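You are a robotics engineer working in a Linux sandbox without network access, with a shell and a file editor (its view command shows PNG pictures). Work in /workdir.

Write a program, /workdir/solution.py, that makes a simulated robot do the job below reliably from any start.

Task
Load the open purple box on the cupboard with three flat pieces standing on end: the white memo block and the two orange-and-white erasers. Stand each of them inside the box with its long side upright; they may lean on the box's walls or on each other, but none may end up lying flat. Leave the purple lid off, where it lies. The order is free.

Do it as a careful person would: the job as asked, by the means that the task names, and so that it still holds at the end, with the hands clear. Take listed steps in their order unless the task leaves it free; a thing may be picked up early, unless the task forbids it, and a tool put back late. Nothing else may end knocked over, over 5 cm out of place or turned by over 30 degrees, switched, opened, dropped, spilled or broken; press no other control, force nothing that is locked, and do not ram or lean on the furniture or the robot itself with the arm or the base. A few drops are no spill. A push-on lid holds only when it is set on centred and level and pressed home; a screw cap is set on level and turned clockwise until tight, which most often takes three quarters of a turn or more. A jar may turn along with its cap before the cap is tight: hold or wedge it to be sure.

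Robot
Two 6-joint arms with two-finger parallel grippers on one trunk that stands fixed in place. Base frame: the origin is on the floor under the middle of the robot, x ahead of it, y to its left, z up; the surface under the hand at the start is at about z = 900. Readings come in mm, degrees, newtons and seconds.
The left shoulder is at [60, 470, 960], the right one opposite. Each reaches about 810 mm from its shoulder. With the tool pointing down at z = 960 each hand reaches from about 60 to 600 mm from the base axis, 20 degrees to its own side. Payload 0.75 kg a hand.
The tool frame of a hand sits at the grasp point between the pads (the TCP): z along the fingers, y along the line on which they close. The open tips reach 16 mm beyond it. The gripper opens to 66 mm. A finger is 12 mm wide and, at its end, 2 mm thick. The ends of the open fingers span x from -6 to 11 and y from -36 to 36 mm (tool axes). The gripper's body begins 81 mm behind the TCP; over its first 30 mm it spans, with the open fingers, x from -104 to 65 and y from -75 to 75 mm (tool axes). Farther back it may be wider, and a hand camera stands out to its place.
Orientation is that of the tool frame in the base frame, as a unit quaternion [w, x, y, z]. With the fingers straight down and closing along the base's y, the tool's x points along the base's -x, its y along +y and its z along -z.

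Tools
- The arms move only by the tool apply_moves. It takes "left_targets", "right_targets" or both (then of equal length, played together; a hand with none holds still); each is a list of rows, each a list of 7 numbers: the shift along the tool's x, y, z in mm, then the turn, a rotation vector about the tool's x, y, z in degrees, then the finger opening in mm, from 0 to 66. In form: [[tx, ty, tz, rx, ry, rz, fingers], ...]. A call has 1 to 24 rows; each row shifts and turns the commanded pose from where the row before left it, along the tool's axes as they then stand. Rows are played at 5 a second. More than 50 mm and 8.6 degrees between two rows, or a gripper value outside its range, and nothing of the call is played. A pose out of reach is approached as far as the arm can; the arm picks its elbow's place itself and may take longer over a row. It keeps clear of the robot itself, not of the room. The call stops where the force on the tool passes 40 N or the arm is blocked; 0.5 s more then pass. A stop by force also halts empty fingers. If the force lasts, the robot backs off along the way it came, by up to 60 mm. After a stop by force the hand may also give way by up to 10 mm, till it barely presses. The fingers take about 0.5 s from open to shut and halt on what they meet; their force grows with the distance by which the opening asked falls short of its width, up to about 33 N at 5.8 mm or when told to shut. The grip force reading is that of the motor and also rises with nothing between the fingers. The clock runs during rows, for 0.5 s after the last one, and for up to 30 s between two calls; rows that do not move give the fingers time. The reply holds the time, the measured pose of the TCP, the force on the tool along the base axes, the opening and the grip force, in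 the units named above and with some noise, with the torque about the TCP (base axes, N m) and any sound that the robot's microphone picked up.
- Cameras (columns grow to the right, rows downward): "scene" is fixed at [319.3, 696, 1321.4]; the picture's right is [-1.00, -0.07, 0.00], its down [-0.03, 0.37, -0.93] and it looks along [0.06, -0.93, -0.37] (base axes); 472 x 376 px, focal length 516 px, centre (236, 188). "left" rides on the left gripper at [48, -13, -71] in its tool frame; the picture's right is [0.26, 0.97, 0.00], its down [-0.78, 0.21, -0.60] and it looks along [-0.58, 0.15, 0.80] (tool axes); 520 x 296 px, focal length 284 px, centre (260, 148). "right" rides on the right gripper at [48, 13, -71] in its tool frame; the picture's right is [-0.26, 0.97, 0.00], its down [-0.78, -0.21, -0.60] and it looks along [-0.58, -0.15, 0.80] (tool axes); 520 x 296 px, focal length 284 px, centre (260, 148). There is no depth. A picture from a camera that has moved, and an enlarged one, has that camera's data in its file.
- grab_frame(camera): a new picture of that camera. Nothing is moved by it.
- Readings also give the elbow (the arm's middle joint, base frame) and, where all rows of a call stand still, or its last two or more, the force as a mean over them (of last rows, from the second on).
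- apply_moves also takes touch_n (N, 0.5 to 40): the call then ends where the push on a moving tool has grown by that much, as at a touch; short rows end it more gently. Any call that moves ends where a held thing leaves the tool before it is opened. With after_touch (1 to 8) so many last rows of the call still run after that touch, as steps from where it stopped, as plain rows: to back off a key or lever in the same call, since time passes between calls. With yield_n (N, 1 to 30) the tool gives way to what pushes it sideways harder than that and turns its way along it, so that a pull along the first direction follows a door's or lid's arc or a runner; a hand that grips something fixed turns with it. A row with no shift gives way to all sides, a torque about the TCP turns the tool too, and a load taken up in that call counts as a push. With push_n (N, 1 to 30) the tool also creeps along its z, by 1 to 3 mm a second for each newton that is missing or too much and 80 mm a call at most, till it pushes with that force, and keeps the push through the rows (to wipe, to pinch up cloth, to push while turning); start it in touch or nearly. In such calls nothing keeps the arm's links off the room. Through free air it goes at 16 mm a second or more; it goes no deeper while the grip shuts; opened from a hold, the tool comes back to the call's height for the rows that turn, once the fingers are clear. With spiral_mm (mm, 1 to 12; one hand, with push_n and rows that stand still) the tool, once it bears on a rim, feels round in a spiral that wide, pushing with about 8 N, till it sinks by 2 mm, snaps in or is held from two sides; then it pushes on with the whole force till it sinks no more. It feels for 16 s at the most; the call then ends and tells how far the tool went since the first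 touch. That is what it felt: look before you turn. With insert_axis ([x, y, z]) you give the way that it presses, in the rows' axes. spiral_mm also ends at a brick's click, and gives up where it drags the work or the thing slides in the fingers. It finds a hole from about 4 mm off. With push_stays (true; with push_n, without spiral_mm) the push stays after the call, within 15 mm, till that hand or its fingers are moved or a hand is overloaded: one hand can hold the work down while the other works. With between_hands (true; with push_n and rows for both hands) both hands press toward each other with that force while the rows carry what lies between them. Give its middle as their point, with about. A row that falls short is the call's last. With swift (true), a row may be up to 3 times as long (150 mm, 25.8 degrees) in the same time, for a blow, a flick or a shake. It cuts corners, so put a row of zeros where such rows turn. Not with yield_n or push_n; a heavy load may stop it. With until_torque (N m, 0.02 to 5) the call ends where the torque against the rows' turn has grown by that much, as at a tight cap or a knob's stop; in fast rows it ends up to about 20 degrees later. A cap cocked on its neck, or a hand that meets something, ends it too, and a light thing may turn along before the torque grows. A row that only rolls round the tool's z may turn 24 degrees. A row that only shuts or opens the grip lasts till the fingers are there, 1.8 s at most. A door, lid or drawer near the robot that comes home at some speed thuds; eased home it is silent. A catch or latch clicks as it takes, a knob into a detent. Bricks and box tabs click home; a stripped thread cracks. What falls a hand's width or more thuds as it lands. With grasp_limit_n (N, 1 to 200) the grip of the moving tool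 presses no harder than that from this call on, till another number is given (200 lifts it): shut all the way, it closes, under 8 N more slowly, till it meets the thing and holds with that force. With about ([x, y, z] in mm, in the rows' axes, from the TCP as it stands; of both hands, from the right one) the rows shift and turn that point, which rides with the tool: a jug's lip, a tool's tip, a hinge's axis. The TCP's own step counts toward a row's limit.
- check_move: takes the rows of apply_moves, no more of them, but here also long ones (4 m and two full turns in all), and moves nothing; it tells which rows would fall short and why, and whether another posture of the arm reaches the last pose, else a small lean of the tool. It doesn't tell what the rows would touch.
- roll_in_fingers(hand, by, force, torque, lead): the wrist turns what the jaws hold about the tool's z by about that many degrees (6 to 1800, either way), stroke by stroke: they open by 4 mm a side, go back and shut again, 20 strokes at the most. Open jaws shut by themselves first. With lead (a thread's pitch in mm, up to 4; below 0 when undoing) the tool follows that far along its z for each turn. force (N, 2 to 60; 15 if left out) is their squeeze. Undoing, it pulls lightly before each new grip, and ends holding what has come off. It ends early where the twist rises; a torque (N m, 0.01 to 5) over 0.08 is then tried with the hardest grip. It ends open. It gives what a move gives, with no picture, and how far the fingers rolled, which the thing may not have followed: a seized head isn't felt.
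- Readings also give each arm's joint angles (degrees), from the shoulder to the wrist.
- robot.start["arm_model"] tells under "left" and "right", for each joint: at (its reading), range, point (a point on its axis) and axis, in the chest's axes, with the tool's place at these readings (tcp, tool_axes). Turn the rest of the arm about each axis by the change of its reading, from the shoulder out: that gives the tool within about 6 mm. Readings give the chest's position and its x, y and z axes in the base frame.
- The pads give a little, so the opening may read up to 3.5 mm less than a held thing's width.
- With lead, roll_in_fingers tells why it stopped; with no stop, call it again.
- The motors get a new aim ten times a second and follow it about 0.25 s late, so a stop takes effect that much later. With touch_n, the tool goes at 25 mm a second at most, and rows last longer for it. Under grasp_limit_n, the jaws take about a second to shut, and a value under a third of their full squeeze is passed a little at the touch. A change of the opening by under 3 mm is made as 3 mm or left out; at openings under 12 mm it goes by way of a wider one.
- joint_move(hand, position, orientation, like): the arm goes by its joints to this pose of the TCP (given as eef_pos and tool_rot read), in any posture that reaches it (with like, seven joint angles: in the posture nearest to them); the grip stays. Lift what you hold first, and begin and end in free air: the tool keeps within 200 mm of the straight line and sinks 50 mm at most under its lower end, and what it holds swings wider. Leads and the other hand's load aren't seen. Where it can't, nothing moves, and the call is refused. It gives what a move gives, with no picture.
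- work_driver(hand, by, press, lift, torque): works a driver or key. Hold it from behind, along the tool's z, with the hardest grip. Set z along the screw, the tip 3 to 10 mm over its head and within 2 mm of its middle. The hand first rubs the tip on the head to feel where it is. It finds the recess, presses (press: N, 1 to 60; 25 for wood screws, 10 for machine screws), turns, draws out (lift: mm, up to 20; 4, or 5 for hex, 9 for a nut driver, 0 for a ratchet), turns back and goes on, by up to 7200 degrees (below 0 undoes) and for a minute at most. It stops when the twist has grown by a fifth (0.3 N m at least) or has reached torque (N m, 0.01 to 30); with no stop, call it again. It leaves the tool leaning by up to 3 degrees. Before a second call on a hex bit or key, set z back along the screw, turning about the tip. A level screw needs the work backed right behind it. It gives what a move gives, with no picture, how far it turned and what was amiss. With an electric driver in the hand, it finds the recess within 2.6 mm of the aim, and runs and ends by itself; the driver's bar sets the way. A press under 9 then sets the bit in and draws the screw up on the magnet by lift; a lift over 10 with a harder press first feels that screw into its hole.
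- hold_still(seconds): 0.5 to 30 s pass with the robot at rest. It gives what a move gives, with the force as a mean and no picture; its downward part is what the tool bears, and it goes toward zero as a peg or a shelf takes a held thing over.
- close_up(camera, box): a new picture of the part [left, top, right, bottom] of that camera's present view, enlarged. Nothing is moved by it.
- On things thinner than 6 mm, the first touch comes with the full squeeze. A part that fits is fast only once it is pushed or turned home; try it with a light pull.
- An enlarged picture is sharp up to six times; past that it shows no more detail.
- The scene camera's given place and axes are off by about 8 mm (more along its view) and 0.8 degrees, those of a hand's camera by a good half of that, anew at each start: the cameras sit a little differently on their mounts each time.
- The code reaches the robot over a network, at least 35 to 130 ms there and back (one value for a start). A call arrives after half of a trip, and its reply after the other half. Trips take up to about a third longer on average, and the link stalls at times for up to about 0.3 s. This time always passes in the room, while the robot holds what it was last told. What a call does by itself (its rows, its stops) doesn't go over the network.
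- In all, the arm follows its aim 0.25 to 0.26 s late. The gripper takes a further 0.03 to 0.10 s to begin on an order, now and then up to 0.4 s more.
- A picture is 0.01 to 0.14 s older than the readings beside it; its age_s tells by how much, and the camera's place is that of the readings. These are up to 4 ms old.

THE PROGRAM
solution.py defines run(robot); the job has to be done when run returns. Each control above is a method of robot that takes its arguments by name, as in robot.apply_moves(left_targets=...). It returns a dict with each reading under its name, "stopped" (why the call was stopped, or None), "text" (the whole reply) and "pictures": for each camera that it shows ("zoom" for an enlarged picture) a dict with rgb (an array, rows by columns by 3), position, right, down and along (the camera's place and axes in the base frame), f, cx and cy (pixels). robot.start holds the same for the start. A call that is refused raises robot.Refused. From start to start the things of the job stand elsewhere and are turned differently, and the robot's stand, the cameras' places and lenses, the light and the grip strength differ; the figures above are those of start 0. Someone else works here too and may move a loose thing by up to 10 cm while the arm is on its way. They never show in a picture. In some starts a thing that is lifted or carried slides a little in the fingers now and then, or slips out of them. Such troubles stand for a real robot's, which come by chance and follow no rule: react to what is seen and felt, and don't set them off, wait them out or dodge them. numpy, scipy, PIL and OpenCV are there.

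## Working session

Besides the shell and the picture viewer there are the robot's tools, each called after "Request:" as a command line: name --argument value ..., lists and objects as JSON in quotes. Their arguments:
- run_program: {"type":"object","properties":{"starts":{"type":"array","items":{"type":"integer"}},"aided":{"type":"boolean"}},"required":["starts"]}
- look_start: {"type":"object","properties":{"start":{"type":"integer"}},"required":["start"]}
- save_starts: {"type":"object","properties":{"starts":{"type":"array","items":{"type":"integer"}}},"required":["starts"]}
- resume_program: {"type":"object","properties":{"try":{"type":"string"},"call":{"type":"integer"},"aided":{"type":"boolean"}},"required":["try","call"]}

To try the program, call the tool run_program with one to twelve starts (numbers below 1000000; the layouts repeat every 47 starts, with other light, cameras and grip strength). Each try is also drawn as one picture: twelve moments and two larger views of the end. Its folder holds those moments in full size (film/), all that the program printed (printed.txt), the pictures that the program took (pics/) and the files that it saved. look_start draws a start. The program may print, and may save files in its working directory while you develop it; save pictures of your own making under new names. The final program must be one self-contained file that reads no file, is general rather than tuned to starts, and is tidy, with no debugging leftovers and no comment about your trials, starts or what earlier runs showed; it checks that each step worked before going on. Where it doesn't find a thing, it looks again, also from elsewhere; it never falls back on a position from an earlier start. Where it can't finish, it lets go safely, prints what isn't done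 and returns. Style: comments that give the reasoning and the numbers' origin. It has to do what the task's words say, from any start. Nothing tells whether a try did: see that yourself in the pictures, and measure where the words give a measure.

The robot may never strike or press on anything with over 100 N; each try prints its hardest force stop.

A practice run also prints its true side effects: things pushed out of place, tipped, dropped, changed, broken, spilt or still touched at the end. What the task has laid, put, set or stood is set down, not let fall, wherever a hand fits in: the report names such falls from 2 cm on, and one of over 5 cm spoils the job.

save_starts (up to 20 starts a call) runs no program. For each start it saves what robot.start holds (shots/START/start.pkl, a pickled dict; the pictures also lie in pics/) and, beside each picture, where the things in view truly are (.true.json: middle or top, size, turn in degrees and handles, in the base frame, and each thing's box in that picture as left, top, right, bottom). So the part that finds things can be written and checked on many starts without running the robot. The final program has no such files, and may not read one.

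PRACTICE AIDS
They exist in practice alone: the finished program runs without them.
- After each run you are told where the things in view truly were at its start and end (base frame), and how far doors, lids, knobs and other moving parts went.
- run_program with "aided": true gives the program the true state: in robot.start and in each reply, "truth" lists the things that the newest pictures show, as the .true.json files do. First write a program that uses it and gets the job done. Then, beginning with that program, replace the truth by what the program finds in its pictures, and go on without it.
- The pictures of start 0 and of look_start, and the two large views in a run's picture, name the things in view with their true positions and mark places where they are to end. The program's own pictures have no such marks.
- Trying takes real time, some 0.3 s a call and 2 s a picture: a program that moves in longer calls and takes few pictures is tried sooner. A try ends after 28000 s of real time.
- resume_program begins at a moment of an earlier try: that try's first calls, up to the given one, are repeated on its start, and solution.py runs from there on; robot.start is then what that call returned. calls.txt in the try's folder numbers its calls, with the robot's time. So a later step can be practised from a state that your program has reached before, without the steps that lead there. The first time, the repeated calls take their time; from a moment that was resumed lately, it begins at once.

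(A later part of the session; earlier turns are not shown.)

```bash
cd /workdir; cat src/d_arm.py src/e_world.py
```

```text
# ---------------------------------------------------------------------------------------- arm

# Links and joint ranges from robot.start["arm_model"].  The joints are waist, shoulder, elbow,
# forearm roll, wrist pitch and wrist roll, with the signs made alike for both arms.
UPPER_ARM, FOREARM, HAND = np.array([59.55, 0, 300]), 300.0, 200.0
LOWEST = np.array([-175, -104, 2, -175, 5, -175])      # the wrist is kept bent one way, so it never flips
HIGHEST = np.array([175, 70, 178, 175, 126, 175])
STRAIGHT = np.arctan2(UPPER_ARM[0], UPPER_ARM[2]) / DEG       # the elbow's angle at full stretch
STRETCHED = 55                                                # under this, friction can read as over 30 N
WIDE = 66.0                                                   # the fingers' full opening


def friction_lag(reach):
    """Measured less commanded angle of each joint after it has risen, and after it has fallen, as
    measured on these arms; the shoulder's grows with the wrist's level distance from it."""
    return (np.array([-.16, .002 * reach - .7, -.05, -.25, -.2, -.4]),
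            np.array([.16, .0045 * reach + .25, .85, .25, .4, .15]))


def between(start, end, step, angle):
    """Poses along the straight way from start (left out) to end."""
    change = difference(end, start)
    count = int(max(np.linalg.norm(change[:3]) / step, np.linalg.norm(change[3:]) / angle)) + 1
    return [nudged(start, change * (i + 1) / count) for i in range(count)]


class Arm:
    """One arm with its camera.  Poses going in and out are true ones, as far as calibrated."""

    def __init__(self, robot, name):
        self.robot, self.name = robot, name
        self.side = 1 if name == "left" else -1
        self.signs = np.array([-self.side, 1, 1, -self.side, 1, -self.side])
        self.shoulder = np.add(robot.start["chest position"], robot.start["arm_model"][name]["point"][1])
        # What calibration finds: joint offsets, the shoulder's shift, the tool's shift and turn.
        self.errors = np.zeros(15)
        self.lag_errors = np.zeros((2, 6))
        self.read(robot.start)
        self.assume(self.joints)
        self.opening = WIDE
        self.reported_mount = inverse(self.chain(self.joints)[0]) @ camera_frame(robot.start["pictures"][name])
        self.mount = self.reported_mount
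        self.calibrated = False
        self.failed = []          # poses at which the handling went wrong

    # kinematics

    def chain(self, joints):
        """The tool's pose, and how it changes with each joint (6 x 6), for an ideal arm."""
        waist = rot_z(joints[0])
        upper = waist @ rot_y(joints[1])
        fore = upper @ rot_y(joints[2])
        rolled = fore @ rot_z(joints[3])
        hand = rolled @ rot_y(joints[4]) @ rot_z(joints[5])
        elbow = self.shoulder + upper @ UPPER_ARM
        wrist = elbow + fore[:, 2] * FOREARM
        tip = wrist + hand[:, 2] * HAND
        axes = np.array([waist[:, 2], waist[:, 1], waist[:, 1], fore[:, 2], rolled[:, 1], hand[:, 2]])
        pivots = np.array([self.shoulder, self.shoulder, elbow, wrist, wrist, wrist])
        return pose(hand, tip), np.c_[np.cross(axes, tip - pivots) * DEG, axes].T

    def tool(self, joints=None):
        """The true pose of the tool at these readings, or now."""
        ideal = self.chain((self.joints if joints is None else joints) + self.errors[:6])[0]
        return shifted(ideal, self.errors[6:9]) @ nudged(np.eye(4), self.errors[9:])

    def solve(self, target, bend=8):
        """The readings at which the tool is at target, with the elbow bent by at least so much and
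        the other joints off their stops; None if there are none."""
        ideal = shifted(target @ inverse(nudged(np.eye(4), self.errors[9:])), -self.errors[6:9])
        wrist = ideal[:3, 3] - HAND * ideal[:3, 2] - self.shoulder
        upper = np.linalg.norm(UPPER_ARM)
        cosine = (wrist @ wrist - upper ** 2 - FOREARM ** 2) / (2 * upper * FOREARM)
        if not -1 < cosine < np.cos(bend * DEG):
            return None
        elbow = np.arccos(cosine)
        shoulder = (np.arctan2(np.hypot(*wrist[:2]), wrist[2])
                    - np.arctan2(FOREARM * np.sin(elbow), upper + FOREARM * cosine))
        hand = (rot_z(bearing(wrist)) @ rot_y((shoulder + elbow) / DEG)).T @ ideal[:3, :3]
        joints = np.array([bearing(wrist), shoulder / DEG - STRAIGHT, elbow / DEG + STRAIGHT, bearing(hand[:, 2]),
                           np.arccos(np.clip(hand[2, 2], -1, 1)) / DEG, bearing(hand[2] * [-1, 1, 1])])
        joints = wrapped(joints - self.errors[:6])
        return joints if (joints > LOWEST + 2).all() and (joints < HIGHEST - 2).all() else None

    def inward(self, tool):
        """The level direction from the wrist to the shoulder."""
        return -rot_z(bearing(tool[:3, 3] - HAND * tool[:3, 2] - self.shoulder))[:, 0]

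    def within_reach(self, target, bend=20):
        """Target, drawn towards the shoulder as far as it takes to reach it; or None."""
        poses = (shifted(target, self.inward(target) * distance) for distance in range(0, 200, 3))
        return next((near for near in poses if self.solve(near, bend) is not None), None)

    def doubt(self, tool):
        """A cost for going where something has gone wrong before."""
        return 3 * sum(np.linalg.norm(difference(tool, other)) < 20 for other in self.failed)

    def refined(self, joints, reported):
        """Joint readings come to .1 degree, a millimetre at the tool; its pose tells more."""
        ideal, slope = self.chain(joints)
        weights = np.array([10, 10, 10, 8, 8, 8])
        slope, miss = slope * weights[:, None], difference(reported, ideal) * weights
        return joints + np.linalg.solve(slope.T @ slope + 100 * np.eye(6), slope.T @ miss)

    # moving

    def read(self, reply):
        w, x, y, z = reply[self.name + "_tool_rot"]
        reported = pose(Rotation.from_quat([x, y, z, w]).as_matrix(), reply[self.name + "_eef_pos"])
        self.joints = self.refined(np.delete(reply[self.name + "_joint angles"], 2) * self.signs, reported)
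        self.width = reply[self.name + "_opening"]

    def assume(self, command):
        """Notes the joint angles that the robot is taken to be commanding; rows count from there."""
        self.command, self.aim = command, self.chain(command)[0]

    def take(self, reply):
        """Reads the reply to a move.  After a stop the robot commands a pose that it has measured."""
        self.read(reply)
        if reply["stopped"]:
            self.assume(self.joints)
            raise (Overload if "force" in reply["stopped"] else Trouble)(f"the {self.name} arm {reply['stopped']}")

    def expected_lag(self, joints):
        reach = np.linalg.norm(UPPER_ARM) * np.sin((joints[1] + STRAIGHT) * DEG) + FOREARM * np.sin(sum(joints[1:3]) * DEG)
        return np.array(friction_lag(reach)) + self.lag_errors

    def send(self, commands, **options):
        """Plays commanded joint angles as rows, split to stay under the limits of a row."""
        poses, rows = [self.chain(self.command)[0]], []
        for command in commands:
            poses += between(poses[-1], self.chain(command)[0], 45, 8)
        for target in poses[1:]:
            # Rows count to a tenth only, so what is rounded off is carried over to the next.
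            step = inverse(self.aim) @ target
            row = np.r_[step[:3, 3], turn_vector(step[:3, :3])].round(1)
            self.aim = self.aim @ pose(turn(row[3:]), row[:3])
            rows.append([*row.tolist(), self.opening])
        self.command = commands[-1]
        for first in range(0, len(rows), 24):
            self.take(self.robot.apply_moves(**{self.name + "_targets": rows[first:first + 24]}, **options))

    def lead(self, path, free=False):
        """Takes the joints through path, each command leading by the joint's friction lag, and returns
        the last of these.  If the hand ends free of any touch, what it is left short of improves them."""
        lag, last, commands = self.joints - self.command, self.joints, []
        runs = np.zeros(6)        # how far each joint has gone since it last turned back
        for joints in path:
            change = np.where(np.abs(joints - last) > .02, joints - last, 0)
            ahead = np.select([change > 0, change < 0], self.expected_lag(joints), lag)
            if not commands:
                commands.append(last - lag - .8 * (ahead - lag))     # take up the slack first
            commands.append(joints - ahead)
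            runs = np.where(change * runs < 0, change, runs + change)
            lag, last = ahead, joints
        self.send(commands)
        if free:
            # A Kalman step.  The robot's own aim scatters from move to move by .35 mm and .12
            # degrees, which is a degree at a stretched elbow; a lag is known to .35 degrees.
            driven = np.flatnonzero(np.abs(runs) > .25)
            scatter = (np.linalg.inv(self.chain(self.joints)[1]) * np.repeat([.35, .12], 3))[driven]
            gain = np.linalg.inv(np.eye(len(driven)) + scatter @ scatter.T / .35 ** 2)
            self.lag_errors[(runs[driven] < 0).astype(int), driven] += gain @ (self.joints - last)[driven]
            self.lag_errors = np.clip(self.lag_errors, -1, 1)
        return lag

    def lift(self, joints):
        """To a degree above both these joints and the present ones, at shoulder and elbow."""
        change = np.minimum(self.joints - joints, 0)[1:3] - 1
        return self.lead([joints + np.r_[0, change, 0, -change.sum(), 0]])

    def inch(self, path):
        """Goes on along path after a stop.  While the arm is stretched, shoulder and elbow first
        both rise and then both sink at each step, so that their friction reads as some 10 N only."""
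        path = path[np.argmin(np.abs(path - self.joints).sum(1)):]
        # The arm has sagged since the robot took its new command; a lift shows where that lies.
        lag = self.lift(self.joints)
        self.assume(self.joints - lag)
        for joints in path:
            if min(joints[2], self.joints[2]) < STRETCHED:
                self.lift(joints)
            self.lead([joints])
            if np.linalg.norm((self.tool() - self.tool(joints))[:3, 3]) > 25:
                raise Trouble(f"the {self.name} hand has met something")

    def follow(self, path, free=True):
        """Like lead.  But when a stretched elbow turns against the shoulder, their friction alone
        can read as the 40 N that stop a move, so such a stop is not taken for a collision at once."""
        for stops in itertools.count():
            try:
                return self.inch(path) if stops else self.lead(path, free)
            except Overload:
                if self.joints[2] > STRETCHED or stops == 3:
                    raise

    def move(self, target, step=15, free=True):
        """In a straight line, by step mm a row."""
        path = [None] if target is None else [self.solve(way, 3) for way in between(self.tool(), target, step, step / 3)]
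        path = [joints for joints in path[:-1] if joints is not None] + path[-1:]
        if path[-1] is None or np.abs(np.diff([self.joints] + path, axis=0)).max() > 45:
            raise Trouble(f"a straight way is out of the {self.name} arm's reach")
        self.follow(path, free)

    def settle(self, target, level, height):
        """Corrects until the readings put the tool within so many mm of target, level and in
        height; returns whether that came to less than three times as much."""
        for tries in itertools.count():
            left = np.linalg.norm((self.tool() - target)[:3, 3] / (level, level, height))
            if left < 1 + tries / 4 or tries == 5:
                return left < 3
            # The joints slide true only when all of them move, so each try takes a short run-up.
            self.move(shifted(target, 3 * self.inward(target) + (0, 0, 5)), 4)
            self.move(target, 4)

    def swing(self, joints):
        """By the joints, for long ways in free air."""
        count = int(np.abs(joints - self.joints).max() / 5) + 2
        self.follow(np.linspace(self.joints, joints, count)[1:])

    def jump(self, joints):
        """The robot's own joint move, which also brings its command and ours back into step."""
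        rising, falling = self.expected_lag(joints)
        command = joints - np.where(joints > self.joints, rising, falling)
        target = self.chain(command)[0]
        try:
            reply = self.robot.joint_move(
                hand=self.name, position=target[:3, 3].tolist(),
                orientation=np.roll(Rotation.from_matrix(target[:3, :3]).as_quat(), 1).tolist(),
                like=np.insert(command * self.signs, 2, 0).tolist())
            self.assume(command)
            self.take(reply)
            self.send([command])       # a still row lets the arm come to rest
        except (self.robot.Refused, Overload) as refusal:
            if isinstance(refusal, Overload) and self.joints[2] > STRETCHED:
                raise
            self.swing(joints)

    def rest(self):
        """Reads the arm afresh, once all has come to rest."""
        self.read(self.robot.hold_still(seconds=1))

    def grip(self, opening, **options):
        self.opening = float(opening)
        self.send([self.command] * 3, **options)

    # seeing

    def picture(self, whole=None, around=None):
        """A new picture; given the whole view and pixels in it, an enlarged one of these."""
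        if whole is None:
            shot = self.robot.grab_frame(camera=self.name)["pictures"][self.name]
        else:
            size = np.array(whole.hidden.shape[::-1])
            low, high = np.clip(around.min(0) - 6, 0, size), np.clip(around.max(0) + 6, 0, size)
            half = size / 2 * np.clip(((high - low) / size).max(), 1 / 6, 1)     # sharp up to six times
            middle = np.clip((low + high) / 2, half, size - half)
            box = np.r_[middle - half, middle + half].round(1).tolist()
            shot = self.robot.close_up(camera=self.name, box=box)["pictures"]["zoom"]
        picture = Picture(shot, None if whole is None else whole.cast)
        picture.joints = self.refined(self.joints, camera_frame(shot) @ inverse(self.reported_mount))
        picture.camera = self.tool(picture.joints) @ self.mount
        return picture

    def hide_fingers(self, picture):
        for side in (-1, 1):
            picture.hide(carry(inverse(self.mount), finger(side, self.width)))


# -------------------------------------------------------------------------------- calibration

class Thing:
    """The box or a piece, with its pose as last seen."""

    def __init__(self, kind, place):
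        self.kind, self.pose = kind, place
        self.spot = None          # its entry in the Survey, while it has not been moved
        self.standing = False     # stands in the box


# whiten: turns a miss of seen into standard deviations; spot: index of the (x, y, yaw) seen.
Sighting = namedtuple("Sighting", "arm joints kind seen whiten spot")


class Survey:
    """Least squares over all sightings for the arms' errors and the places of the things.
    That things lie level on the cupboard is what pins the arms' errors down."""

    # How large the errors are: joint offsets, the shoulder's shift, the tool's shift and turn.
    ERRORS = np.array([1.5, 1, 1, 3, 2.5, 3, 3, 3, 3, 1, 1, 1, .3, .3, .3])
    # What the model leaves unexplained in a sighting: mm along, and degrees about, the camera's axes.
    FLOOR = np.array([.5, .5, .8, .4, .4, .3])

    def __init__(self, arms):
        self.arms, self.sightings, self.spots, self.cost = arms, [], [], 0

    def adjust(self, passes):
        """Gauss-Newton with Cauchy weights, so that one bad fit can't spoil the rest."""
        count = len(self.ERRORS)
        prior = np.r_[np.tile(self.ERRORS, 2), np.full(3 * len(self.spots), 1e3)] ** -2
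        for _ in range(passes):
            errors = np.concatenate([arm.errors for arm in self.arms] + [np.zeros(3 * len(self.spots))])
            normal, pull, self.cost = np.diag(prior), -prior * errors, prior @ errors ** 2
            for arm, joints, kind, seen, whiten, spot in self.sightings:
                tool, place = arm.tool(joints), lying(kind, *self.spots[spot])
                camera = tool @ arm.mount
                miss = whiten @ difference(seen, inverse(camera) @ place)
                moves = np.c_[arm.chain(joints + arm.errors[:6])[1], np.eye(6)[:, :3], both_blocks(tool[:3, :3])]
                moves[:3] += np.cross(moves[3:].T, place[:3, 3] - tool[:3, 3]).T * DEG
                slope = whiten @ both_blocks(camera[:3, :3].T) @ np.c_[-moves, np.eye(6)[:, [0, 1, 5]]]
                index = np.r_[count * self.arms.index(arm) + np.arange(count), 2 * count + 3 * spot + np.arange(3)]
                trust = 1 / (1 + miss @ miss / 30)
                normal[np.ix_(index, index)] += trust * slope.T @ slope
                pull[index] += trust * slope.T @ miss
                self.cost += 30 * np.log1p(miss @ miss / 30)
            change = np.linalg.solve(normal, pull)
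            for arm, part in zip(self.arms, change[:2 * count].reshape(2, -1)):
                arm.errors = arm.errors + part
            self.spots = list(self.spots + change[2 * count:].reshape(-1, 3))

    def add(self, arm, picture, thing, fit):
        """Takes in a sighting and sets the thing's pose from it."""
        place, weight, turned = picture.camera @ fit.seen, fit.weight, np.eye(4)
        if thing.spot is not None:
            # The fit may have turned a symmetric thing round; the box is square to within its walls.
            off = self.spots[thing.spot][2] - bearing(place[:, 0])
            turned = pose(rot_z(off - wrapped(off, 90 if thing.kind is BOX else thing.kind.symmetry)))
        seen = fit.seen @ turned
        spread = np.linalg.inv(weight + 1e-4 * np.eye(6)) + np.diag(self.FLOOR ** 2)
        whiten = np.linalg.cholesky(np.linalg.inv(spread)).T
        before = [arm.errors for arm in self.arms], self.spots, self.cost
        for spot in (thing.spot, None):
            if spot is None:
                thing.spot = len(self.spots)
                self.spots = self.spots + [np.r_[place[:2, 3], bearing((place @ turned)[:, 0])]]
            self.sightings.append(Sighting(arm, picture.joints, thing.kind, seen, whiten, thing.spot))
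            self.adjust(3 if arm.calibrated else 8)
            if spot is None or self.cost < before[2] + 25:
                break
            # It does not square with the earlier ones, so the thing has been moved: a new spot.
            self.sightings.pop()
            for each, errors in zip(self.arms, before[0]):
                each.errors = errors
            self.spots = before[1]
        # Near this posture the picture is the better guide; the survey fills in what it leaves open.
        picture.camera = arm.tool(picture.joints) @ arm.mount
        expected = inverse(picture.camera) @ lying(thing.kind, *self.spots[thing.spot])
        leeway = np.diag((1.5 * self.FLOOR) ** -2)
        seen = nudged(expected, np.linalg.solve(weight + leeway, weight @ difference(seen, expected)))
        thing.pose = picture.camera @ seen @ (inverse(turned) if thing.kind is BOX else np.eye(4))
```

```bash
cd /workdir; cat src/f_plan.py
```

```text
# ----------------------------------------------------------------------------------- planning

def edge_points(corners, spacing):
    """Points along the twelve edges of a solid whose eight corners are in cuboid()'s order."""
    pairs = [(i, i | bit) for i in range(8) for bit in (1, 2, 4) if not i & bit]
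    return np.vstack([np.linspace(corners[i], corners[j], int(np.linalg.norm(corners[i] - corners[j]) / spacing) + 2)
                      for i, j in pairs])


# The gripper's body, the hand camera and the bracket opposite it, as boxes in the tool frame:
# from the robot's description and the scene camera's pictures.
BODY = np.vstack([edge_points(cuboid(np.subtract(high, low)) + np.add(high, low) / 2, 15) for low, high in [
    ((-40, -75, -140), (40, 75, -81)), ((-25, -64, -81), (25, 64, -50)),
    ((35, -32, -100), (65, 32, -60)), ((-108, -25, -120), (-40, 25, -96))]])
FLAT_THINGS = 15        # the body keeps above whatever lies flat on the cupboard


def distance_to(points, thing):
    """How far points are from a thing, below 0 inside it; the box counts with its walls only."""
    own = np.abs(carry(inverse(thing.pose), points))
    beyond = own - thing.kind.size / 2
    if thing.kind is BOX:
        corner = beyond[:, :2] + BOX_CORNER
        outside = np.linalg.norm(np.maximum(corner, 0), axis=1) + np.minimum(corner.max(1), 0) - BOX_CORNER
        beyond = np.c_[np.abs(outside + BOX_WALL / 2) - BOX_WALL / 2, beyond[:, 2]]
    return np.linalg.norm(np.maximum(beyond, 0), axis=1) + np.minimum(beyond.max(1), 0)


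def lies_in(box, place):
    return np.abs(carry(inverse(box.pose), place[:3, 3])[:2]).max() < BOX.size[0] / 2


def clearance(tools, opening, things, load=None):
    """The least room that the hand at these poses has, in mm; the body must leave 4 mm more.
    load is (kind, pose in the tool frame) of what it holds."""
    parts = [edge_points(finger(side, opening)[:8], 4) for side in (-1, 1)]
    if load:
        parts.append(carry(load[1], edge_points(cuboid(load[0].size), 4)))
    points = np.vstack([BODY, *parts])
    allowance = np.tile(np.where(np.arange(len(points)) < len(BODY), 4, 0), len(tools))
    points = np.vstack([carry(tool, points) for tool in tools])
    room = [points[allowance > 0, 2].min() - TABLE - FLAT_THINGS]
    return min(room + [(distance_to(points, thing) - allowance).min() for thing in things])


def cheapest(plans):
    return min((plan for plan in plans if plan), key=lambda plan: plan.cost, default=None)


def way_through(*poses):
    return [poses[0]] + [way for start, end in zip(poses, poses[1:]) for way in between(start, end, 10, 10)]


def grasp_frame(kind, end, tilt):
    """The tool in the frame of a lying piece.  end (1 or -1) is the side along x that will be its
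    foot; the fingers point that way and pinch the other end."""
    s, c = np.sin(tilt * DEG), np.cos(tilt * DEG)
    # The tip's edge runs from (x, z) = (-1, 16) to (8.9, 16).  Its second corner stays 1.5 mm over
    # the cupboard, and 21 mm at most under the piece's top.  Its first reaches so far along the piece,
    # and will be just below the box's rim with an eraser, and above the erasers with the memo block.
    height, bite = max(1.5, kind.size[2] - 21), 17 if kind is MEMO else 14
    place = (end * (bite - kind.size[0] / 2 - 16 * s - c), 0, height + 16 * c + 8.9 * s - kind.size[2] / 2)
    return tool_pose(place, 0 if end > 0 else 180, tilt)


def open_for(kind):
    return min(WIDE, kind.size[1] + 16)


def release_for(kind):
    return min(WIDE, kind.size[1] + 8)


def strain(joints):
    """A cost for postures that are hard to steer: a stretched elbow or a straight wrist."""
    return max(0, 45 - joints[2]) / 8 + max(0, 14 - abs(joints[4])) / 4


# The way to a piece on the cupboard and back: tool poses from which it is seen, just over it,
# round it, and clear of everything with it.
Pick = namedtuple("Pick", "arm end tilt look over grasp lifted cost")


def plan_pick(arm, kind, place, end, tilt, things, margin=1):
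    grasp = place @ grasp_frame(kind, end, tilt)
    over = shifted(grasp, (0, 0, kind.size[2] + 6) - 8 * grasp[:3, 2] * (1, 1, 0))
    joints = [arm.solve(tool, 5 + 7 * margin) for tool in (grasp, over)]
    if joints[0] is None or joints[1] is None:
        return None
    # The camera is underneath and sees the piece best from farther back along the fingers.
    look = arm.within_reach(shifted(grasp, (0, 0, 10) - 70 * grasp[:3, 2]))
    lifted = arm.within_reach(shifted(over, (0, 0, 100)))
    if look is None or lifted is None or np.linalg.norm((look - over)[:2, 3]) > 75:
        return None
    room = min(clearance(way_through(lifted, look, over, grasp), open_for(kind), things),
               clearance(way_through(over, lifted), kind.size[1], things, (kind, inverse(grasp) @ place)))
    if room < 1.5 + 2 * margin:
        return None
    return Pick(arm, end, tilt, look, over, grasp, lifted, strain(joints[1]) + arm.doubt(grasp) + max(0, 10 - room) / 4)


Stand = namedtuple("Stand", "place heading cost")


def stands(kind, end, box, others):
    """Places in the box for a piece.  It stands by itself, but is safest as far ahead as there is
    room, with a wall or a neighbour right behind it."""
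    floor = carry(box.pose, np.array([0, 0, BOX_FLOOR - BOX.size[2] / 2]))
    ahead = np.arange(-38, 55.)
    found = []
    # An eraser topples at 7.6 degrees and the memo block at 9.8; any error had best be to the wall.
    for skew, lean in itertools.product(range(0, 360, 5), (0, 2 if kind is MEMO else 3.5)):
        heading = wrapped(bearing(box.pose[:, 0]) + skew)
        if abs(heading) > 95:
            continue
        place, axes = upright(kind, end, heading, lean), rot_z(heading)
        points = carry(place, edge_points(cuboid(kind.size), 8))
        for aside in ((-12, -6, 0, 6, 12) if kind is MEMO else (-22, -18, -9, 0, 9, 18, 22)):
            shifts = floor + axes[:, 1] * aside + axes[:, 0] * ahead[:, None]
            moved = (points + shifts[:, None]).reshape(-1, 3)
            room = np.min([distance_to(moved, thing) for thing in [box] + others], 0).reshape(len(ahead), -1).min(1)
            inside = np.abs(carry(inverse(box.pose), shifts)[:, :2]).max(1) < BOX.size[0] / 2
            free = inside & (room > 4)
            # Square to a wall is best; an eraser keeps to one side to leave room for the other.
            cost = abs(wrapped(skew, 90)) / 25 + abs(abs(aside) - (0 if kind is MEMO else 18)) / 6 + (lean == 0)
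            for last in np.flatnonzero(free[:-1] & ~free[1:]):
                for at in [last] if lean else itertools.takewhile(lambda at: free[at], range(last, -1, -6)):
                    # An eraser in the near half would be in the way of the memo block.
                    hinders = 0 if kind is MEMO else max(0, 5 - ahead[at]) / 5
                    found.append(Stand(shifted(place, shifts[at]), heading, cost + hinders - ahead[at] / 15))
    return found


# The way into the box: tool poses short of it, with the piece's foot over the rim, with the piece
# set down, and risen off it.
Put = namedtuple("Put", "arm stand ready entry down off cost")


def plan_put(arm, kind, hold, stand, things, margin=1):
    down, bend = stand.place @ inverse(hold), 5 + 7 * margin
    joints = arm.solve(down, bend)
    if joints is None:
        return None
    forward = rot_z(stand.heading)[:, 0]
    rise = np.array([0, 0, BOX.size[2] - BOX_FLOOR + 13])
    # The fingers leave upwards: should one brush the piece, it does not pull it over.
    off = arm.within_reach(shifted(down, (0, 0, 22)), bend)
    ready = arm.within_reach(shifted(down, rise + (0, 0, 20) - 75 * forward))
    # Coming down at a slant keeps the piece off the far wall and asks less reach of the arm.
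    for setback in (12, 24, 36, 48) if off is not None and ready is not None else ():
        entry = shifted(down, rise - setback * forward)
        way = way_through(ready, entry, down)
        if any(arm.solve(tool, bend) is None for tool in way):
            continue
        room = clearance(way_through(down, off, entry), release_for(kind), things)
        if min(room, clearance(way, kind.size[1], things, (kind, hold))) < 1 + 1.5 * margin:
            return None
        return Put(arm, stand, ready, entry, down, off, stand.cost + strain(joints) + arm.doubt(down) + max(0, 9 - room) / 2)
    return None


def best_put(arm, kind, hold, options, things):
    """The cheapest way into the box; those that promise most are checked first."""
    ranked, tool = [], inverse(hold)
    for stand in options:
        joints = arm.solve(stand.place @ tool, 12)
        if joints is not None:
            ranked.append((stand.cost + strain(joints), stand))
    best = None
    for least, stand in sorted(ranked, key=lambda entry: entry[0])[:80]:
        if best and best.cost < least + .3:
            break
        best = cheapest([best, plan_put(arm, kind, hold, stand, things)])
    return best


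# The fingertips at a piece that they can't grasp: hooked behind it, or else pressed on its top.
Touch = namedtuple("Touch", "arm opening tool hooked cost")


def touches(arm, piece):
    """The Touches that the arm can reach."""
    size, middle = piece.kind.size, piece.pose[:3, 3]

    def tips_at(heading, tilt, ahead, height):
        """The lower corner of the fingertips so far ahead of the middle and above the cupboard."""
        frame = tool_pose(middle + rot_z(heading) @ (ahead, 0, height - size[2] / 2), heading, tilt)
        return frame @ pose(place=(-8.9, 0, -16))

    found = []
    for tilt in (10, 20, 30, 35, 40, 45):
        # Hooked tips pass 4 mm over the wood.  The fingers' undersides, which taper by 11 degrees,
        # meet the piece's upper edge; the wider they are spread, the less it can turn.
        behind = 5 + (size[2] - 4) * np.tan((tilt + 11) * DEG)
        for side, spread in itertools.product(range(4), (.7, .35)):
            tool = tips_at(bearing(piece.pose[:, 0]) + 90 * side, tilt, size[side % 2] / 2 + behind, 4)
            found.append(Touch(arm, spread * size[1 - side % 2], tool, True, tilt / 20 - 2 * spread))
    # Pressed tips grip little better than the wood, so they slide off if they start near the edge.
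    # Leant by 45 degrees they do not grip at all, so 40 is a last resort.
    for tilt, aside, ahead in itertools.product((10, 20, 30, 35, 40), (0, -25, 25, -50, 50), (.25, 0, -.25)):
        tool = tips_at(bearing(middle - arm.shoulder) + aside, tilt, ahead * size[1], size[2])
        found.append(Touch(arm, size[1] / 3, tool, False, 4 - 4 * ahead + abs(aside) / 50 + (tilt > 35)))
    postures = [(touch, arm.solve(shifted(touch.tool, (0, 0, 15)), 10)) for touch in found]
    return [touch._replace(cost=touch.cost + strain(joints) + arm.doubt(touch.tool))
            for touch, joints in postures if joints is not None]


# A stroke that slides a piece along the cupboard: tool poses from which it is seen, over the
# stroke, at its start and end, and clear of everything; and where the piece is expected then.
Draw = namedtuple("Draw", "arm opening look over start finish clear place cost")


def plan_draw(touch, piece, shift, things, chart):
    arm, opening, start, hooked, cost = touch
    forward = rot_z(bearing(start[:, 2]))[:, 0]
    # Friction keeps a piece on hooked fingers that pull up to some 25 degrees askew.
    askew = abs(wrapped(bearing(-shift) - bearing(forward))) if hooked else 0
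    tips = carry(start, np.vstack([finger(side, opening)[:4] for side in (-1, 1)]))
    if askew > 25 or (hooked and not chart.is_bare(np.vstack([tips, tips + shift]))):
        return None
    over, finish = shifted(start, (0, 0, piece.kind.size[2] + 2)), shifted(start, shift)
    look = arm.within_reach(pose(start[:3, :3], piece.pose[:3, 3] - 75 * forward + (0, 0, 75)))
    clear = arm.within_reach(shifted(finish, (0, 0, 90)), 12)
    if look is None or clear is None or any(arm.solve(tool, 10) is None for tool in (over, finish)):
        return None
    room = clearance(way_through(look, over, start, finish, clear), opening, things)
    if room < 3:
        return None
    # Sent 7 mm too deep, the arm presses with as many newtons, and the piece follows half the way.
    press = (0, 0, 0 if hooked else -7)
    return Draw(arm, opening, look, over, shifted(start, press), shifted(finish, press), clear,
                shifted(piece.pose, shift if hooked else shift / 2), cost + askew / 30 + max(0, 10 - room) / 4)


# Taking a piece up, and laying it down again where there is a direct way from.
Relay = namedtuple("Relay", "pick lay cost")


class Options:
    """Ways to bring one piece into the box, or nearer to that, as things now are."""

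    def __init__(self, arms, piece, box, things):
        self.arms, self.piece, self.kind, self.things = arms, piece, piece.kind, things
        standing = [thing for thing in things if thing.standing]
        places = functools.cache(lambda end: stands(self.kind, end, box, standing))
        self.put = functools.cache(lambda arm, end, tilt: best_put(
            arm, self.kind, inverse(grasp_frame(self.kind, end, tilt)), places(end), [box] + standing))

    def pick(self, place, arm, end, tilt):
        return plan_pick(arm, self.kind, place, end, tilt, self.things)

    def any_picks(self, place):
        """All grasps at place, the easiest first."""
        picks = [self.pick(place, *grasp) for grasp in itertools.product(self.arms, (1, -1), range(0, 50, 5))]
        return sorted(filter(None, picks), key=lambda pick: pick.cost + abs(pick.tilt - 20) / 20)

    def onward(self, arm, end, tilt):
        """The cost of standing the piece in the box with this grasp; infinite if it can't be done."""
        put = self.put(arm, end, tilt)
        if put is None:
            return np.inf
        # A piece that sags in the fingers is held as if it had been taken with more tilt.
        sagged = self.put(arm, end, tilt + 10)
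        return .7 * put.cost + .3 * (sagged.cost if sagged else put.cost + 8) + abs(tilt - 33) / 10

    def direct(self, place):
        """The best grasp at place with which the same arm can stand the piece in the box."""
        picks = [self.pick(place, *grasp) for grasp in itertools.product(self.arms, (1, -1), range(20, 50, 5))]
        plans = [pick._replace(cost=pick.cost + self.onward(pick.arm, pick.end, pick.tilt)) for pick in picks if pick]
        return cheapest(plan for plan in plans if plan.cost < np.inf)

    def relay(self, chart):
        """The best Relay, or None."""
        picks = self.any_picks(self.piece.pose)
        onward = [(self.onward(*grasp), grasp) for grasp in itertools.product(self.arms, (1, -1), (25, 30, 35, 40))]
        onward = sorted((entry for entry in onward if entry[0] < np.inf), key=lambda entry: entry[0])
        if not picks or not onward:
            return None
        spots = np.array(list(itertools.product(*(np.arange(low, high, 30) for low, high in AREA.T))))
        efforts = np.linalg.norm(spots - self.piece.pose[:2, 3], axis=1) / 200
        best, least = None, np.inf
        for index, yaw in itertools.product(np.argsort(efforts), range(0, 360, 20)):
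            if efforts[index] + picks[0].cost + onward[0][0] >= least:
                break
            place = lying(self.kind, *spots[index], yaw)
            if not chart.is_bare(carry(place, cuboid(self.kind.size + 36))):
                continue
            lays = ((pick, self.pick(place, pick.arm, pick.end, pick.tilt)) for pick in picks[:8])
            pick, lay = next((pair for pair in lays if pair[1]), (None, None))
            for cost, grasp in onward if lay else []:
                cost += efforts[index] + pick.cost + lay.cost
                again = cost < least and self.pick(place, *grasp)
                if again and cost + again.cost < least:
                    least = cost + again.cost
                    best = Relay(pick, lay, least)
        return best

    def draw(self, chart):
        """The best way to draw the piece towards where it can be grasped, or None."""
        piece, stuck = self.piece, not self.any_picks(self.piece.pose)
        ways = sorted((touch for arm in self.arms for touch in touches(arm, piece)), key=lambda touch: touch.cost)
        outline, best = carry(piece.pose, cuboid(self.kind.size + 12)), None
        for angle in np.arange(0, 360, 22.5):
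            for distance in range(40, 170, 20):
                shift = rot_z(bearing(piece.pose[:, 0]) + angle)[:, 0] * distance
                swept = carry(piece.pose, edge_points(cuboid(self.kind.size), 6)) + np.linspace(shift / 4, shift, 8)[:, None]
                if (not chart.is_bare(np.vstack([outline, outline + shift]))
                        or min(distance_to(swept.reshape(-1, 3), thing).min() for thing in self.things) < 5):
                    break
                onward, extra = self.direct(shifted(piece.pose, shift)), distance / 60
                if stuck and not onward:        # from there it will have to be laid elsewhere first
                    onward, extra = cheapest(self.any_picks(shifted(piece.pose, shift))), extra + 6
                for touch in ways if onward else []:
                    if best and touch.cost + onward.cost + extra > best.cost:
                        break
                    plan = plan_draw(touch, piece, shift, self.things, chart)
                    best = cheapest([best, plan and plan._replace(cost=plan.cost + onward.cost + extra)])
        return best
```

```bash
cd /workdir; cat dev/wrapper.py dev/wrap.py dev/extra.py dev/probe_replay.py build.sh lg.sh; ls dev; ls runs | tail -20
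```

```text
import sys; sys.path.insert(0,'/workdir/dev')
from wrap import run
"dev wrapper: runs main with logging"
import sys,pickle,time,traceback,numpy as np
sys.path.insert(0,'/workdir/dev')
import main as m, dbg, cv2
LOG=open('log.txt','w'); state={'t':0,'truth':None,'n':0,'calls':0}; PICS=[]; FITS=[]; SENDS=[]
def log(*a): print('[%d %.0f]'%(state['calls'],state['t']),*a,file=LOG,flush=True)
r1=lambda v:np.round(v,1)
def P(M): return '%s yaw %.1f tilt %.1f'%(r1(M[:3,3]),m.bearing(M[:,0]),np.degrees(np.arccos(np.clip(M[2,2],-1,1))))
class Proxy:
    def __init__(s,r): s.r=r; s.start=r.start; s.Refused=r.Refused
    def __getattr__(s,n):
        f=getattr(s.r,n)
        def g(**k):
            x=f(**k); state['calls']+=1; state['t']=x.get('time_s',state['t']); state['reply']=x
            if x.get('truth'): state['truth']=x['truth']
            if x.get('stopped'): log('STOP',x['text'][:600])
            if n in('apply_moves','joint_move'):
                ex=[l for l in x['text'].split('\n') if l and 'joints allow' not in l and not l.startswith(('left_','right_','time_s','chest'))]
                if ex and ex!=state.get('ex'): log('  text',' | '.join(ex)[:300]); state['ex']=ex
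            for p in (x.get('pictures') or {}).values(): state['shot']=p
            return x
        return g
def hook(obj,name,after=None,before=None):
    f=getattr(obj,name)
    def g(*a,**k):
        if before: before(*a,**k)
        t=time.process_time()
        try: r=f(*a,**k)
        except m.Trouble as e:
            if not getattr(e,'told',0): log('TROUBLE in',name,e); e.told=1
            raise
        state['dt']=time.process_time()-t
        if after: after(r,*a,**k)
        return r
    setattr(obj,name,g)
def tr():
    T=state['truth']; T=T.get('things',T) if isinstance(T,dict) else T
    return ' '.join('%s%s t%s;'%(t['name'][:1],str([int(v) for v in t['centre']]).replace(' ',''),t.get('tilt')) for t in T or [] if t['name'] in('eraser','memo block') and 'centre' in t)
def onpic(p,arm,*a,**k):
    p.id=len(PICS); p.call=state['calls']
    for q in PICS[-6:-4]:
        if 'pic' in q: q['hidden']=q.pop('pic').hidden>.5
    PICS.append(dict(shot=state['shot'],arm=arm.name,cast=p.cast,joints=p.joints,camera=p.camera,mount=arm.mount,width=arm.width,truth=state['truth'],call=state['calls'],pic=p))
def onfit(f,p,kind,guess,spread,slack):
    FITS.append(dict(id=p.id,kind=kind.name,guess=guess,spread=spread,slack=slack,fit=f and tuple(f)))
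def install():
    hook(m.Arm,'picture',onpic); hook(m,'fit_thing',onfit)
    hook(m.Arm,'settle',lambda r,a,t,*x,**k: log('  settle' if r else 'SETTLE FAILED',a.name,r1(m.difference(a.tool(),t))))
    hook(m.Arm,'move',lambda r,a,t,*x,**k: log('  move',a.name,r1(t[:3,3]),'err',r1(m.difference(a.tool(),t)),'q',np.round(a.joints),'F',state['reply'][a.name+'_ft_force']))
    hook(m.Arm,'swing',lambda r,a,q: log('  swing',a.name,r1(a.tool()[:3,3]),'q',np.round(a.joints),'dq',r1(a.joints-q)))
    hook(m.Arm,'jump',lambda r,a,q: log('  jump',a.name,r1(a.tool()[:3,3]),'q',np.round(a.joints),'dq',r1(a.joints-q)))
    hook(m.Arm,'grip',lambda r,a,o,**k: log('  grip',a.name,o,a.width,state['reply'][a.name+'_finger_force']))
    def b(s,a,p,t,f): state['c0']=s.cost; state['p0']=t.pose
    hook(m.Survey,'add',lambda r,s,a,p,t,f: log(' seen#%d'%p.id,a.name,t.kind.name,'%.2f/%.2f'%(f.match,f.shown),'spot',t.spot,'dc %.1f'%(s.cost-state['c0']),P(t.pose),'d',r1(m.difference(t.pose,state['p0'])[:3])),b)
    hook(m.Job,'look',lambda r,j,a,t,**k: r or log('LOOK FAILED #%d'%(len(PICS)-1),t.kind.name))
    hook(m.Job,'calibrate',lambda r,j,a: log('calibrated' if a.calibrated else 'NOT CALIBRATED',a.name,r1(a.errors)))
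    hook(m.Job,'find_mount',lambda r,j,a: log('mount',a.name,r1(m.difference(a.mount,a.reported_mount))))
    hook(m.Job,'pick',None,lambda j,p,pl,*x: log('PICK',p.kind.name,pl.arm.name,pl.end,pl.tilt,'cost %.1f'%pl.cost))
    def sb(a,c,**k): state['s0']=(a.joints.copy(),a.command.copy())
    hook(m.Arm,'send',lambda r,a,c,**k: SENDS.append((state['calls'],a.name,*state['s0'],np.array(c),a.joints.copy(),a.lag_errors.copy())),sb)
    import extra; extra.install(m,hook,log,state,PICS,FITS,tr,P)
def run(robot,fn=None):
    install()
    try: (fn or m.run)(Proxy(robot))
    except Exception: log(traceback.format_exc()); traceback.print_exc(limit=-2,file=sys.stdout)
    for p in PICS:
        if 'pic' in p: p['hidden']=p.pop('pic').hidden>.5
    pickle.dump(dict(pics=PICS,fits=FITS,sends=SENDS,start=dict(robot.start)),open('log.pkl','wb'))
    print('done t',state['t'],'calls',state['calls'])
import numpy as np
def install(m,hook,log,state,PICS,FITS,tr,P):
    r1=lambda v:np.round(v,1)
    def chb(j): state['h0']=j.load.hold
    def ch(ok,j):
        a,p,h=j.load[:3]; d=m.difference(h,state['h0']); f=FITS[-1]['fit']
        big=np.abs(m.carry(h,p.kind.hull)-m.carry(state['h0'],p.kind.hull)).max()>2.5
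        log(('' if big or not ok else ' ')+'hold#%d'%(len(PICS)-1),ok,f and '%.2f/%.2f'%f[2:4],r1(d),'at',P(a.tool()@h),'w',a.width,tr())
    hook(m.Job,'check_hold',ch,chb)
    hook(m.Job,'seen_standing',lambda r,j,a,p: log((' ' if r else '')+'standing#%d'%(len(PICS)-1),r,p.kind.name[:4],FITS[-1]['fit'] and '%.2f/%.2f'%FITS[-1]['fit'][2:4],r1(p.pose[:3,3]),'lean %.0f'%np.degrees(np.arccos(abs(p.pose[2,0])))))
    hook(m.Job,'put',lambda r,j: log('PUT done',tr()))
    hook(m.Job,'let_go',None,lambda j,o: log('let go',P(j.load.arm.tool()@j.load.hold),'q',np.round(j.load.arm.joints[[2,4]])))
    hook(m.Job,'lay',None,lambda j,pl: log('LAY',r1(pl.grasp[:3,3])))
    hook(m.Job,'draw',lambda r,j,p,pl: log('drawn',P(p.pose)),lambda j,p,pl: log('DRAW',P(p.pose),'->',r1(pl.place[:2,3]),'open %.0f'%pl.opening))
    hook(m.Job,'recover',None,lambda j: log('RECOVER',tr()))
    import cv2
    hook(m.Job,'make_chart',lambda r,j: cv2.imwrite('chart%d.png'%state['calls'],j.chart.bare*255))

    hook(m.Job,'lower',lambda r,j,s,d: log('lowered' if r else 'BLOCKED',r1(m.difference(j.load.arm.tool(),d))))
    hook(m.Job,'inspect',lambda r,j,p: log('inspected, unseen',[x.kind.name for x in r]))
    hook(m.Job,'find_box',None,lambda j,a: log('FIND BOX'))
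    hook(m.Picture,'lacks',lambda r,p,c,x: log('lacks#%d'%(len(PICS)-1),r))
    hook(m.Arm,'inch',lambda r,a,p: log('inched',a.name,r1(m.difference(a.tool(),a.tool(p[-1])))))
    hook(m.Job,'hoist',lambda r,j,p: log('hoist',[np.round(t[:3,3]).tolist() for t in r],'%.1fs'%state['dt']))
    mode=open('/workdir/dev/mode.txt').read().split()
    if 'press' in mode:
        t0=m.touches; m.touches=lambda a,p:[t for t in t0(a,p) if not t.hooked]
    if 'boxmove' in mode:
        g=np.random.default_rng(); v0=m.Job.aim_into_box; seen=set()
        def aim(j):
            if id(j.load.piece) not in seen:
                seen.add(id(j.load.piece))
                for i in range(50):
                    d=m.rot_z(g.uniform(0,360))[:,0]*g.uniform(50,100); c=j.box.pose[:3,3]
                    ch=m.pose(place=c+d)@m.pose(m.rot_z(g.uniform(-20,20)))@m.pose(place=-c)
                    if d[0]<25: break
                for t in [j.box]+j.standing(): t.pose=ch@t.pose
                j.survey.spots=j.survey.spots+[np.r_[j.box.pose[:2,3],m.bearing(j.box.pose[:,0])]]; j.box.spot=None
                j.survey.spots=j.survey.spots[:-1]
                log('FAKE BOX',P(j.box.pose))
            return v0(j)
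        m.Job.aim_into_box=aim
    hook(m.Job,'seen_fallen',lambda r,j,a,p: log('fallen#%d'%(len(PICS)-1),r,FITS[-1]['fit'] and '%.2f/%.2f'%FITS[-1]['fit'][2:4],P(p.pose)))
    if 'topple' in mode:
        # lets an eraser go leaning backwards, to practise fetching it out again
        l0=m.Job.let_go; count=[0]; which=int(mode[mode.index('topple')+1])
        def lg(j,o):
            a,p,h,_=j.load; T=a.tool()@h
            if p.kind.name=='eraser' and abs(T[2,0])>.9:
                count[0]+=1
                if count[0]==which:
                    f=m.rot_z(m.bearing(a.tool()[:,2])); foot=T[:3,3]-(0,0,31)
                    R=m.pose(place=foot+(0,0,1.5)-3*f[:,0])@m.pose(f@m.rot_y(-15)@f.T)@m.pose(place=-foot)
                    t=a.tool(); a.move(m.shifted(t,(0,0,4)),3); a.move(R@t,3); log('TOPPLING')
                    l0(j,o); a.rest(); p.pose=T; a.move(m.shifted(t,(0,0,3)),3); return
            l0(j,o)
        m.Job.let_go=lg
"replay the sends of a run from a resume point, looking at the truth after each"
import sys,pickle; sys.path.insert(0,'/workdir/dev')
import main as m, numpy as np, cv2, types
RUN,FIRST,LAST,NAME='033_start165',169,169,'right'
def run(robot):
    D=pickle.load(open('/workdir/runs/%s/log.pkl'%RUN,'rb'))
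    fake=types.SimpleNamespace(start=D['start'],apply_moves=robot.apply_moves)
    arm=m.Arm(fake,NAME); S=[s for s in D['sends'] if FIRST<=s[0]<=LAST]
    arm.joints=S[0][2]; arm.assume(S[0][3]); arm.opening=0.
    def show(tag):
        r=robot.grab_frame(camera=NAME); T=r['truth']; T=T.get('things',T) if isinstance(T,dict) else T
        cv2.imwrite('rp%s.png'%tag,r['pictures'][NAME]['rgb'][...,::-1])
        print(tag,r.get('time_s'),[{k:v for k,v in t.items() if k not in('name','size','box')} for t in T if t['name']=='eraser'])
    show('start')
    for s in S:
        if s[0]>=168: arm.opening=30.
        arm.send(list(s[4])); print('  dq',np.round(arm.joints-s[5],1)); show(s[0])
#!/bin/sh
cd /workdir && cat src/[a-z]_*.py > dev/main.py
#!/bin/sh
# high-level lines of the logs
for r in "$@"; do for d in /workdir/runs/$r; do echo "== $(basename $d)"; grep -E '^\[[0-9]+ [0-9]+\] [^ ]|^Traceback|Error' $d/log.txt | grep -vE '\] (mount|calibrated) |lacks#[0-9]+ False' | cut -c1-${W:-190}; done; done
__pycache__
bx.pkl
col.py
dbg.py
e1.py
e2.py
e3.py
e4.py
e5.py
e_p1.py
e_p2.py
emod.py
er.pkl
extra.py
feat.py
ffit.py
fit1.py
fit1.txt
fit2.py
fit2.txt
fits.pkl
fr.py
fr2.py
fv.py
j1.py
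j2.py
j3.py
j4.py
kin.py
main.py
mode.txt
mounts.pkl
probe_drag.py
probe_drag2.py
probe_release.py
probe_replay.py
show.py
shp.py
sub.py
t1.py
t10.py
t11.py
t12.py
t13.py
t14.py
t15.py
t2.py
t3.py
t4.py
t5.out
t5.py
t6.py
t7.py
t8.py
t9.py
vis.py
wrap.py
wrapper.py
033_start71
034_start165
035_start165
036_start165
037_start165
038_start165
039_start118
039_start141
039_start147
039_start151
039_start158
039_start159
039_start165
039_start71
040_start141
040_start147
040_start151
040_start158
040_start165
040_start168
```

```bash
cd /workdir; ls runs/040_start168 runs/033_start71 | head -40; python3 - <<'E'
import cv2,glob,numpy as np
fs=[sorted(glob.glob(d+'/chart*.png'))[0] for d in sorted(glob.glob('runs/03[0-3]_*'))[-18:] if glob.glob(d+'/chart*.png')]
ims=[]
for f in fs:
    b=(cv2.imread(f,0)>0).astype(np.uint8)
    _,l=cv2.connectedComponents(b); pts=np.argwhere(l==np.bincount(l[l>0]).argmax())[:,::-1]
    im=np.dstack([b*200]*3).astype(np.uint8); h=cv2.convexHull(pts.astype(np.int32)); cv2.polylines(im,[h],True,(0,0,255),1)
    print(f,pts.min(0)*3+[250,-400],pts.max(0)*3+[250,-400])
    ims.append(cv2.copyMakeBorder(im,2,2,2,2,cv2.BORDER_CONSTANT,value=(255,0,0)))
while len(ims)%6: ims.append(ims[0]*0)
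cv2.imwrite('pics/charts.png',np.vstack([np.hstack(ims[i:i+6]) for i in range(0,len(ims),6)]))
E
```

```text
runs/033_start71:
calls.txt
chart122.png
chart199.png
chart277.png
film
film.png
log.pkl
log.txt
pics
printed.txt
solution.py

runs/040_start168:
calls.txt
chart118.png
chart187.png
chart404.png
film
film.png
log.pkl
log.txt
pics
printed.txt
solution.py
runs/031_start159/chart121.png [ 292 -316] [751 449]
runs/031_start160/chart137.png [ 289 -199] [742 449]
runs/031_start161/chart157.png [ 280 -205] [739 449]
runs/031_start162/chart121.png [ 295 -202] [748 449]
runs/031_start163/chart126.png [ 331 -316] [793 449]
runs/031_start165/chart120.png [ 289 -259] [739 449]
runs/031_start166/chart116.png [ 289 -364] [745 449]
runs/031_start167/chart126.png [ 340 -310] [793 449]
runs/031_start168/chart118.png [ 286 -202] [742 449]
runs/032_start147/chart130.png [ 289 -217] [745 449]
runs/032_start149/chart126.png [ 286 -160] [748 449]
runs/033_start118/chart122.png [ 289 -259] [742 449]
runs/033_start162/chart118.png [ 295 -199] [748 449]
runs/033_start165/chart122.png [ 289 -259] [739 449]
runs/033_start188/chart142.png [ 292 -307] [745 449]
runs/033_start192/chart109.png [ 337 -310] [799 449]
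runs/033_start194/chart136.png [ 289 -217] [742 449]
runs/033_start71/chart122.png [ 289 -262] [742 449]
```

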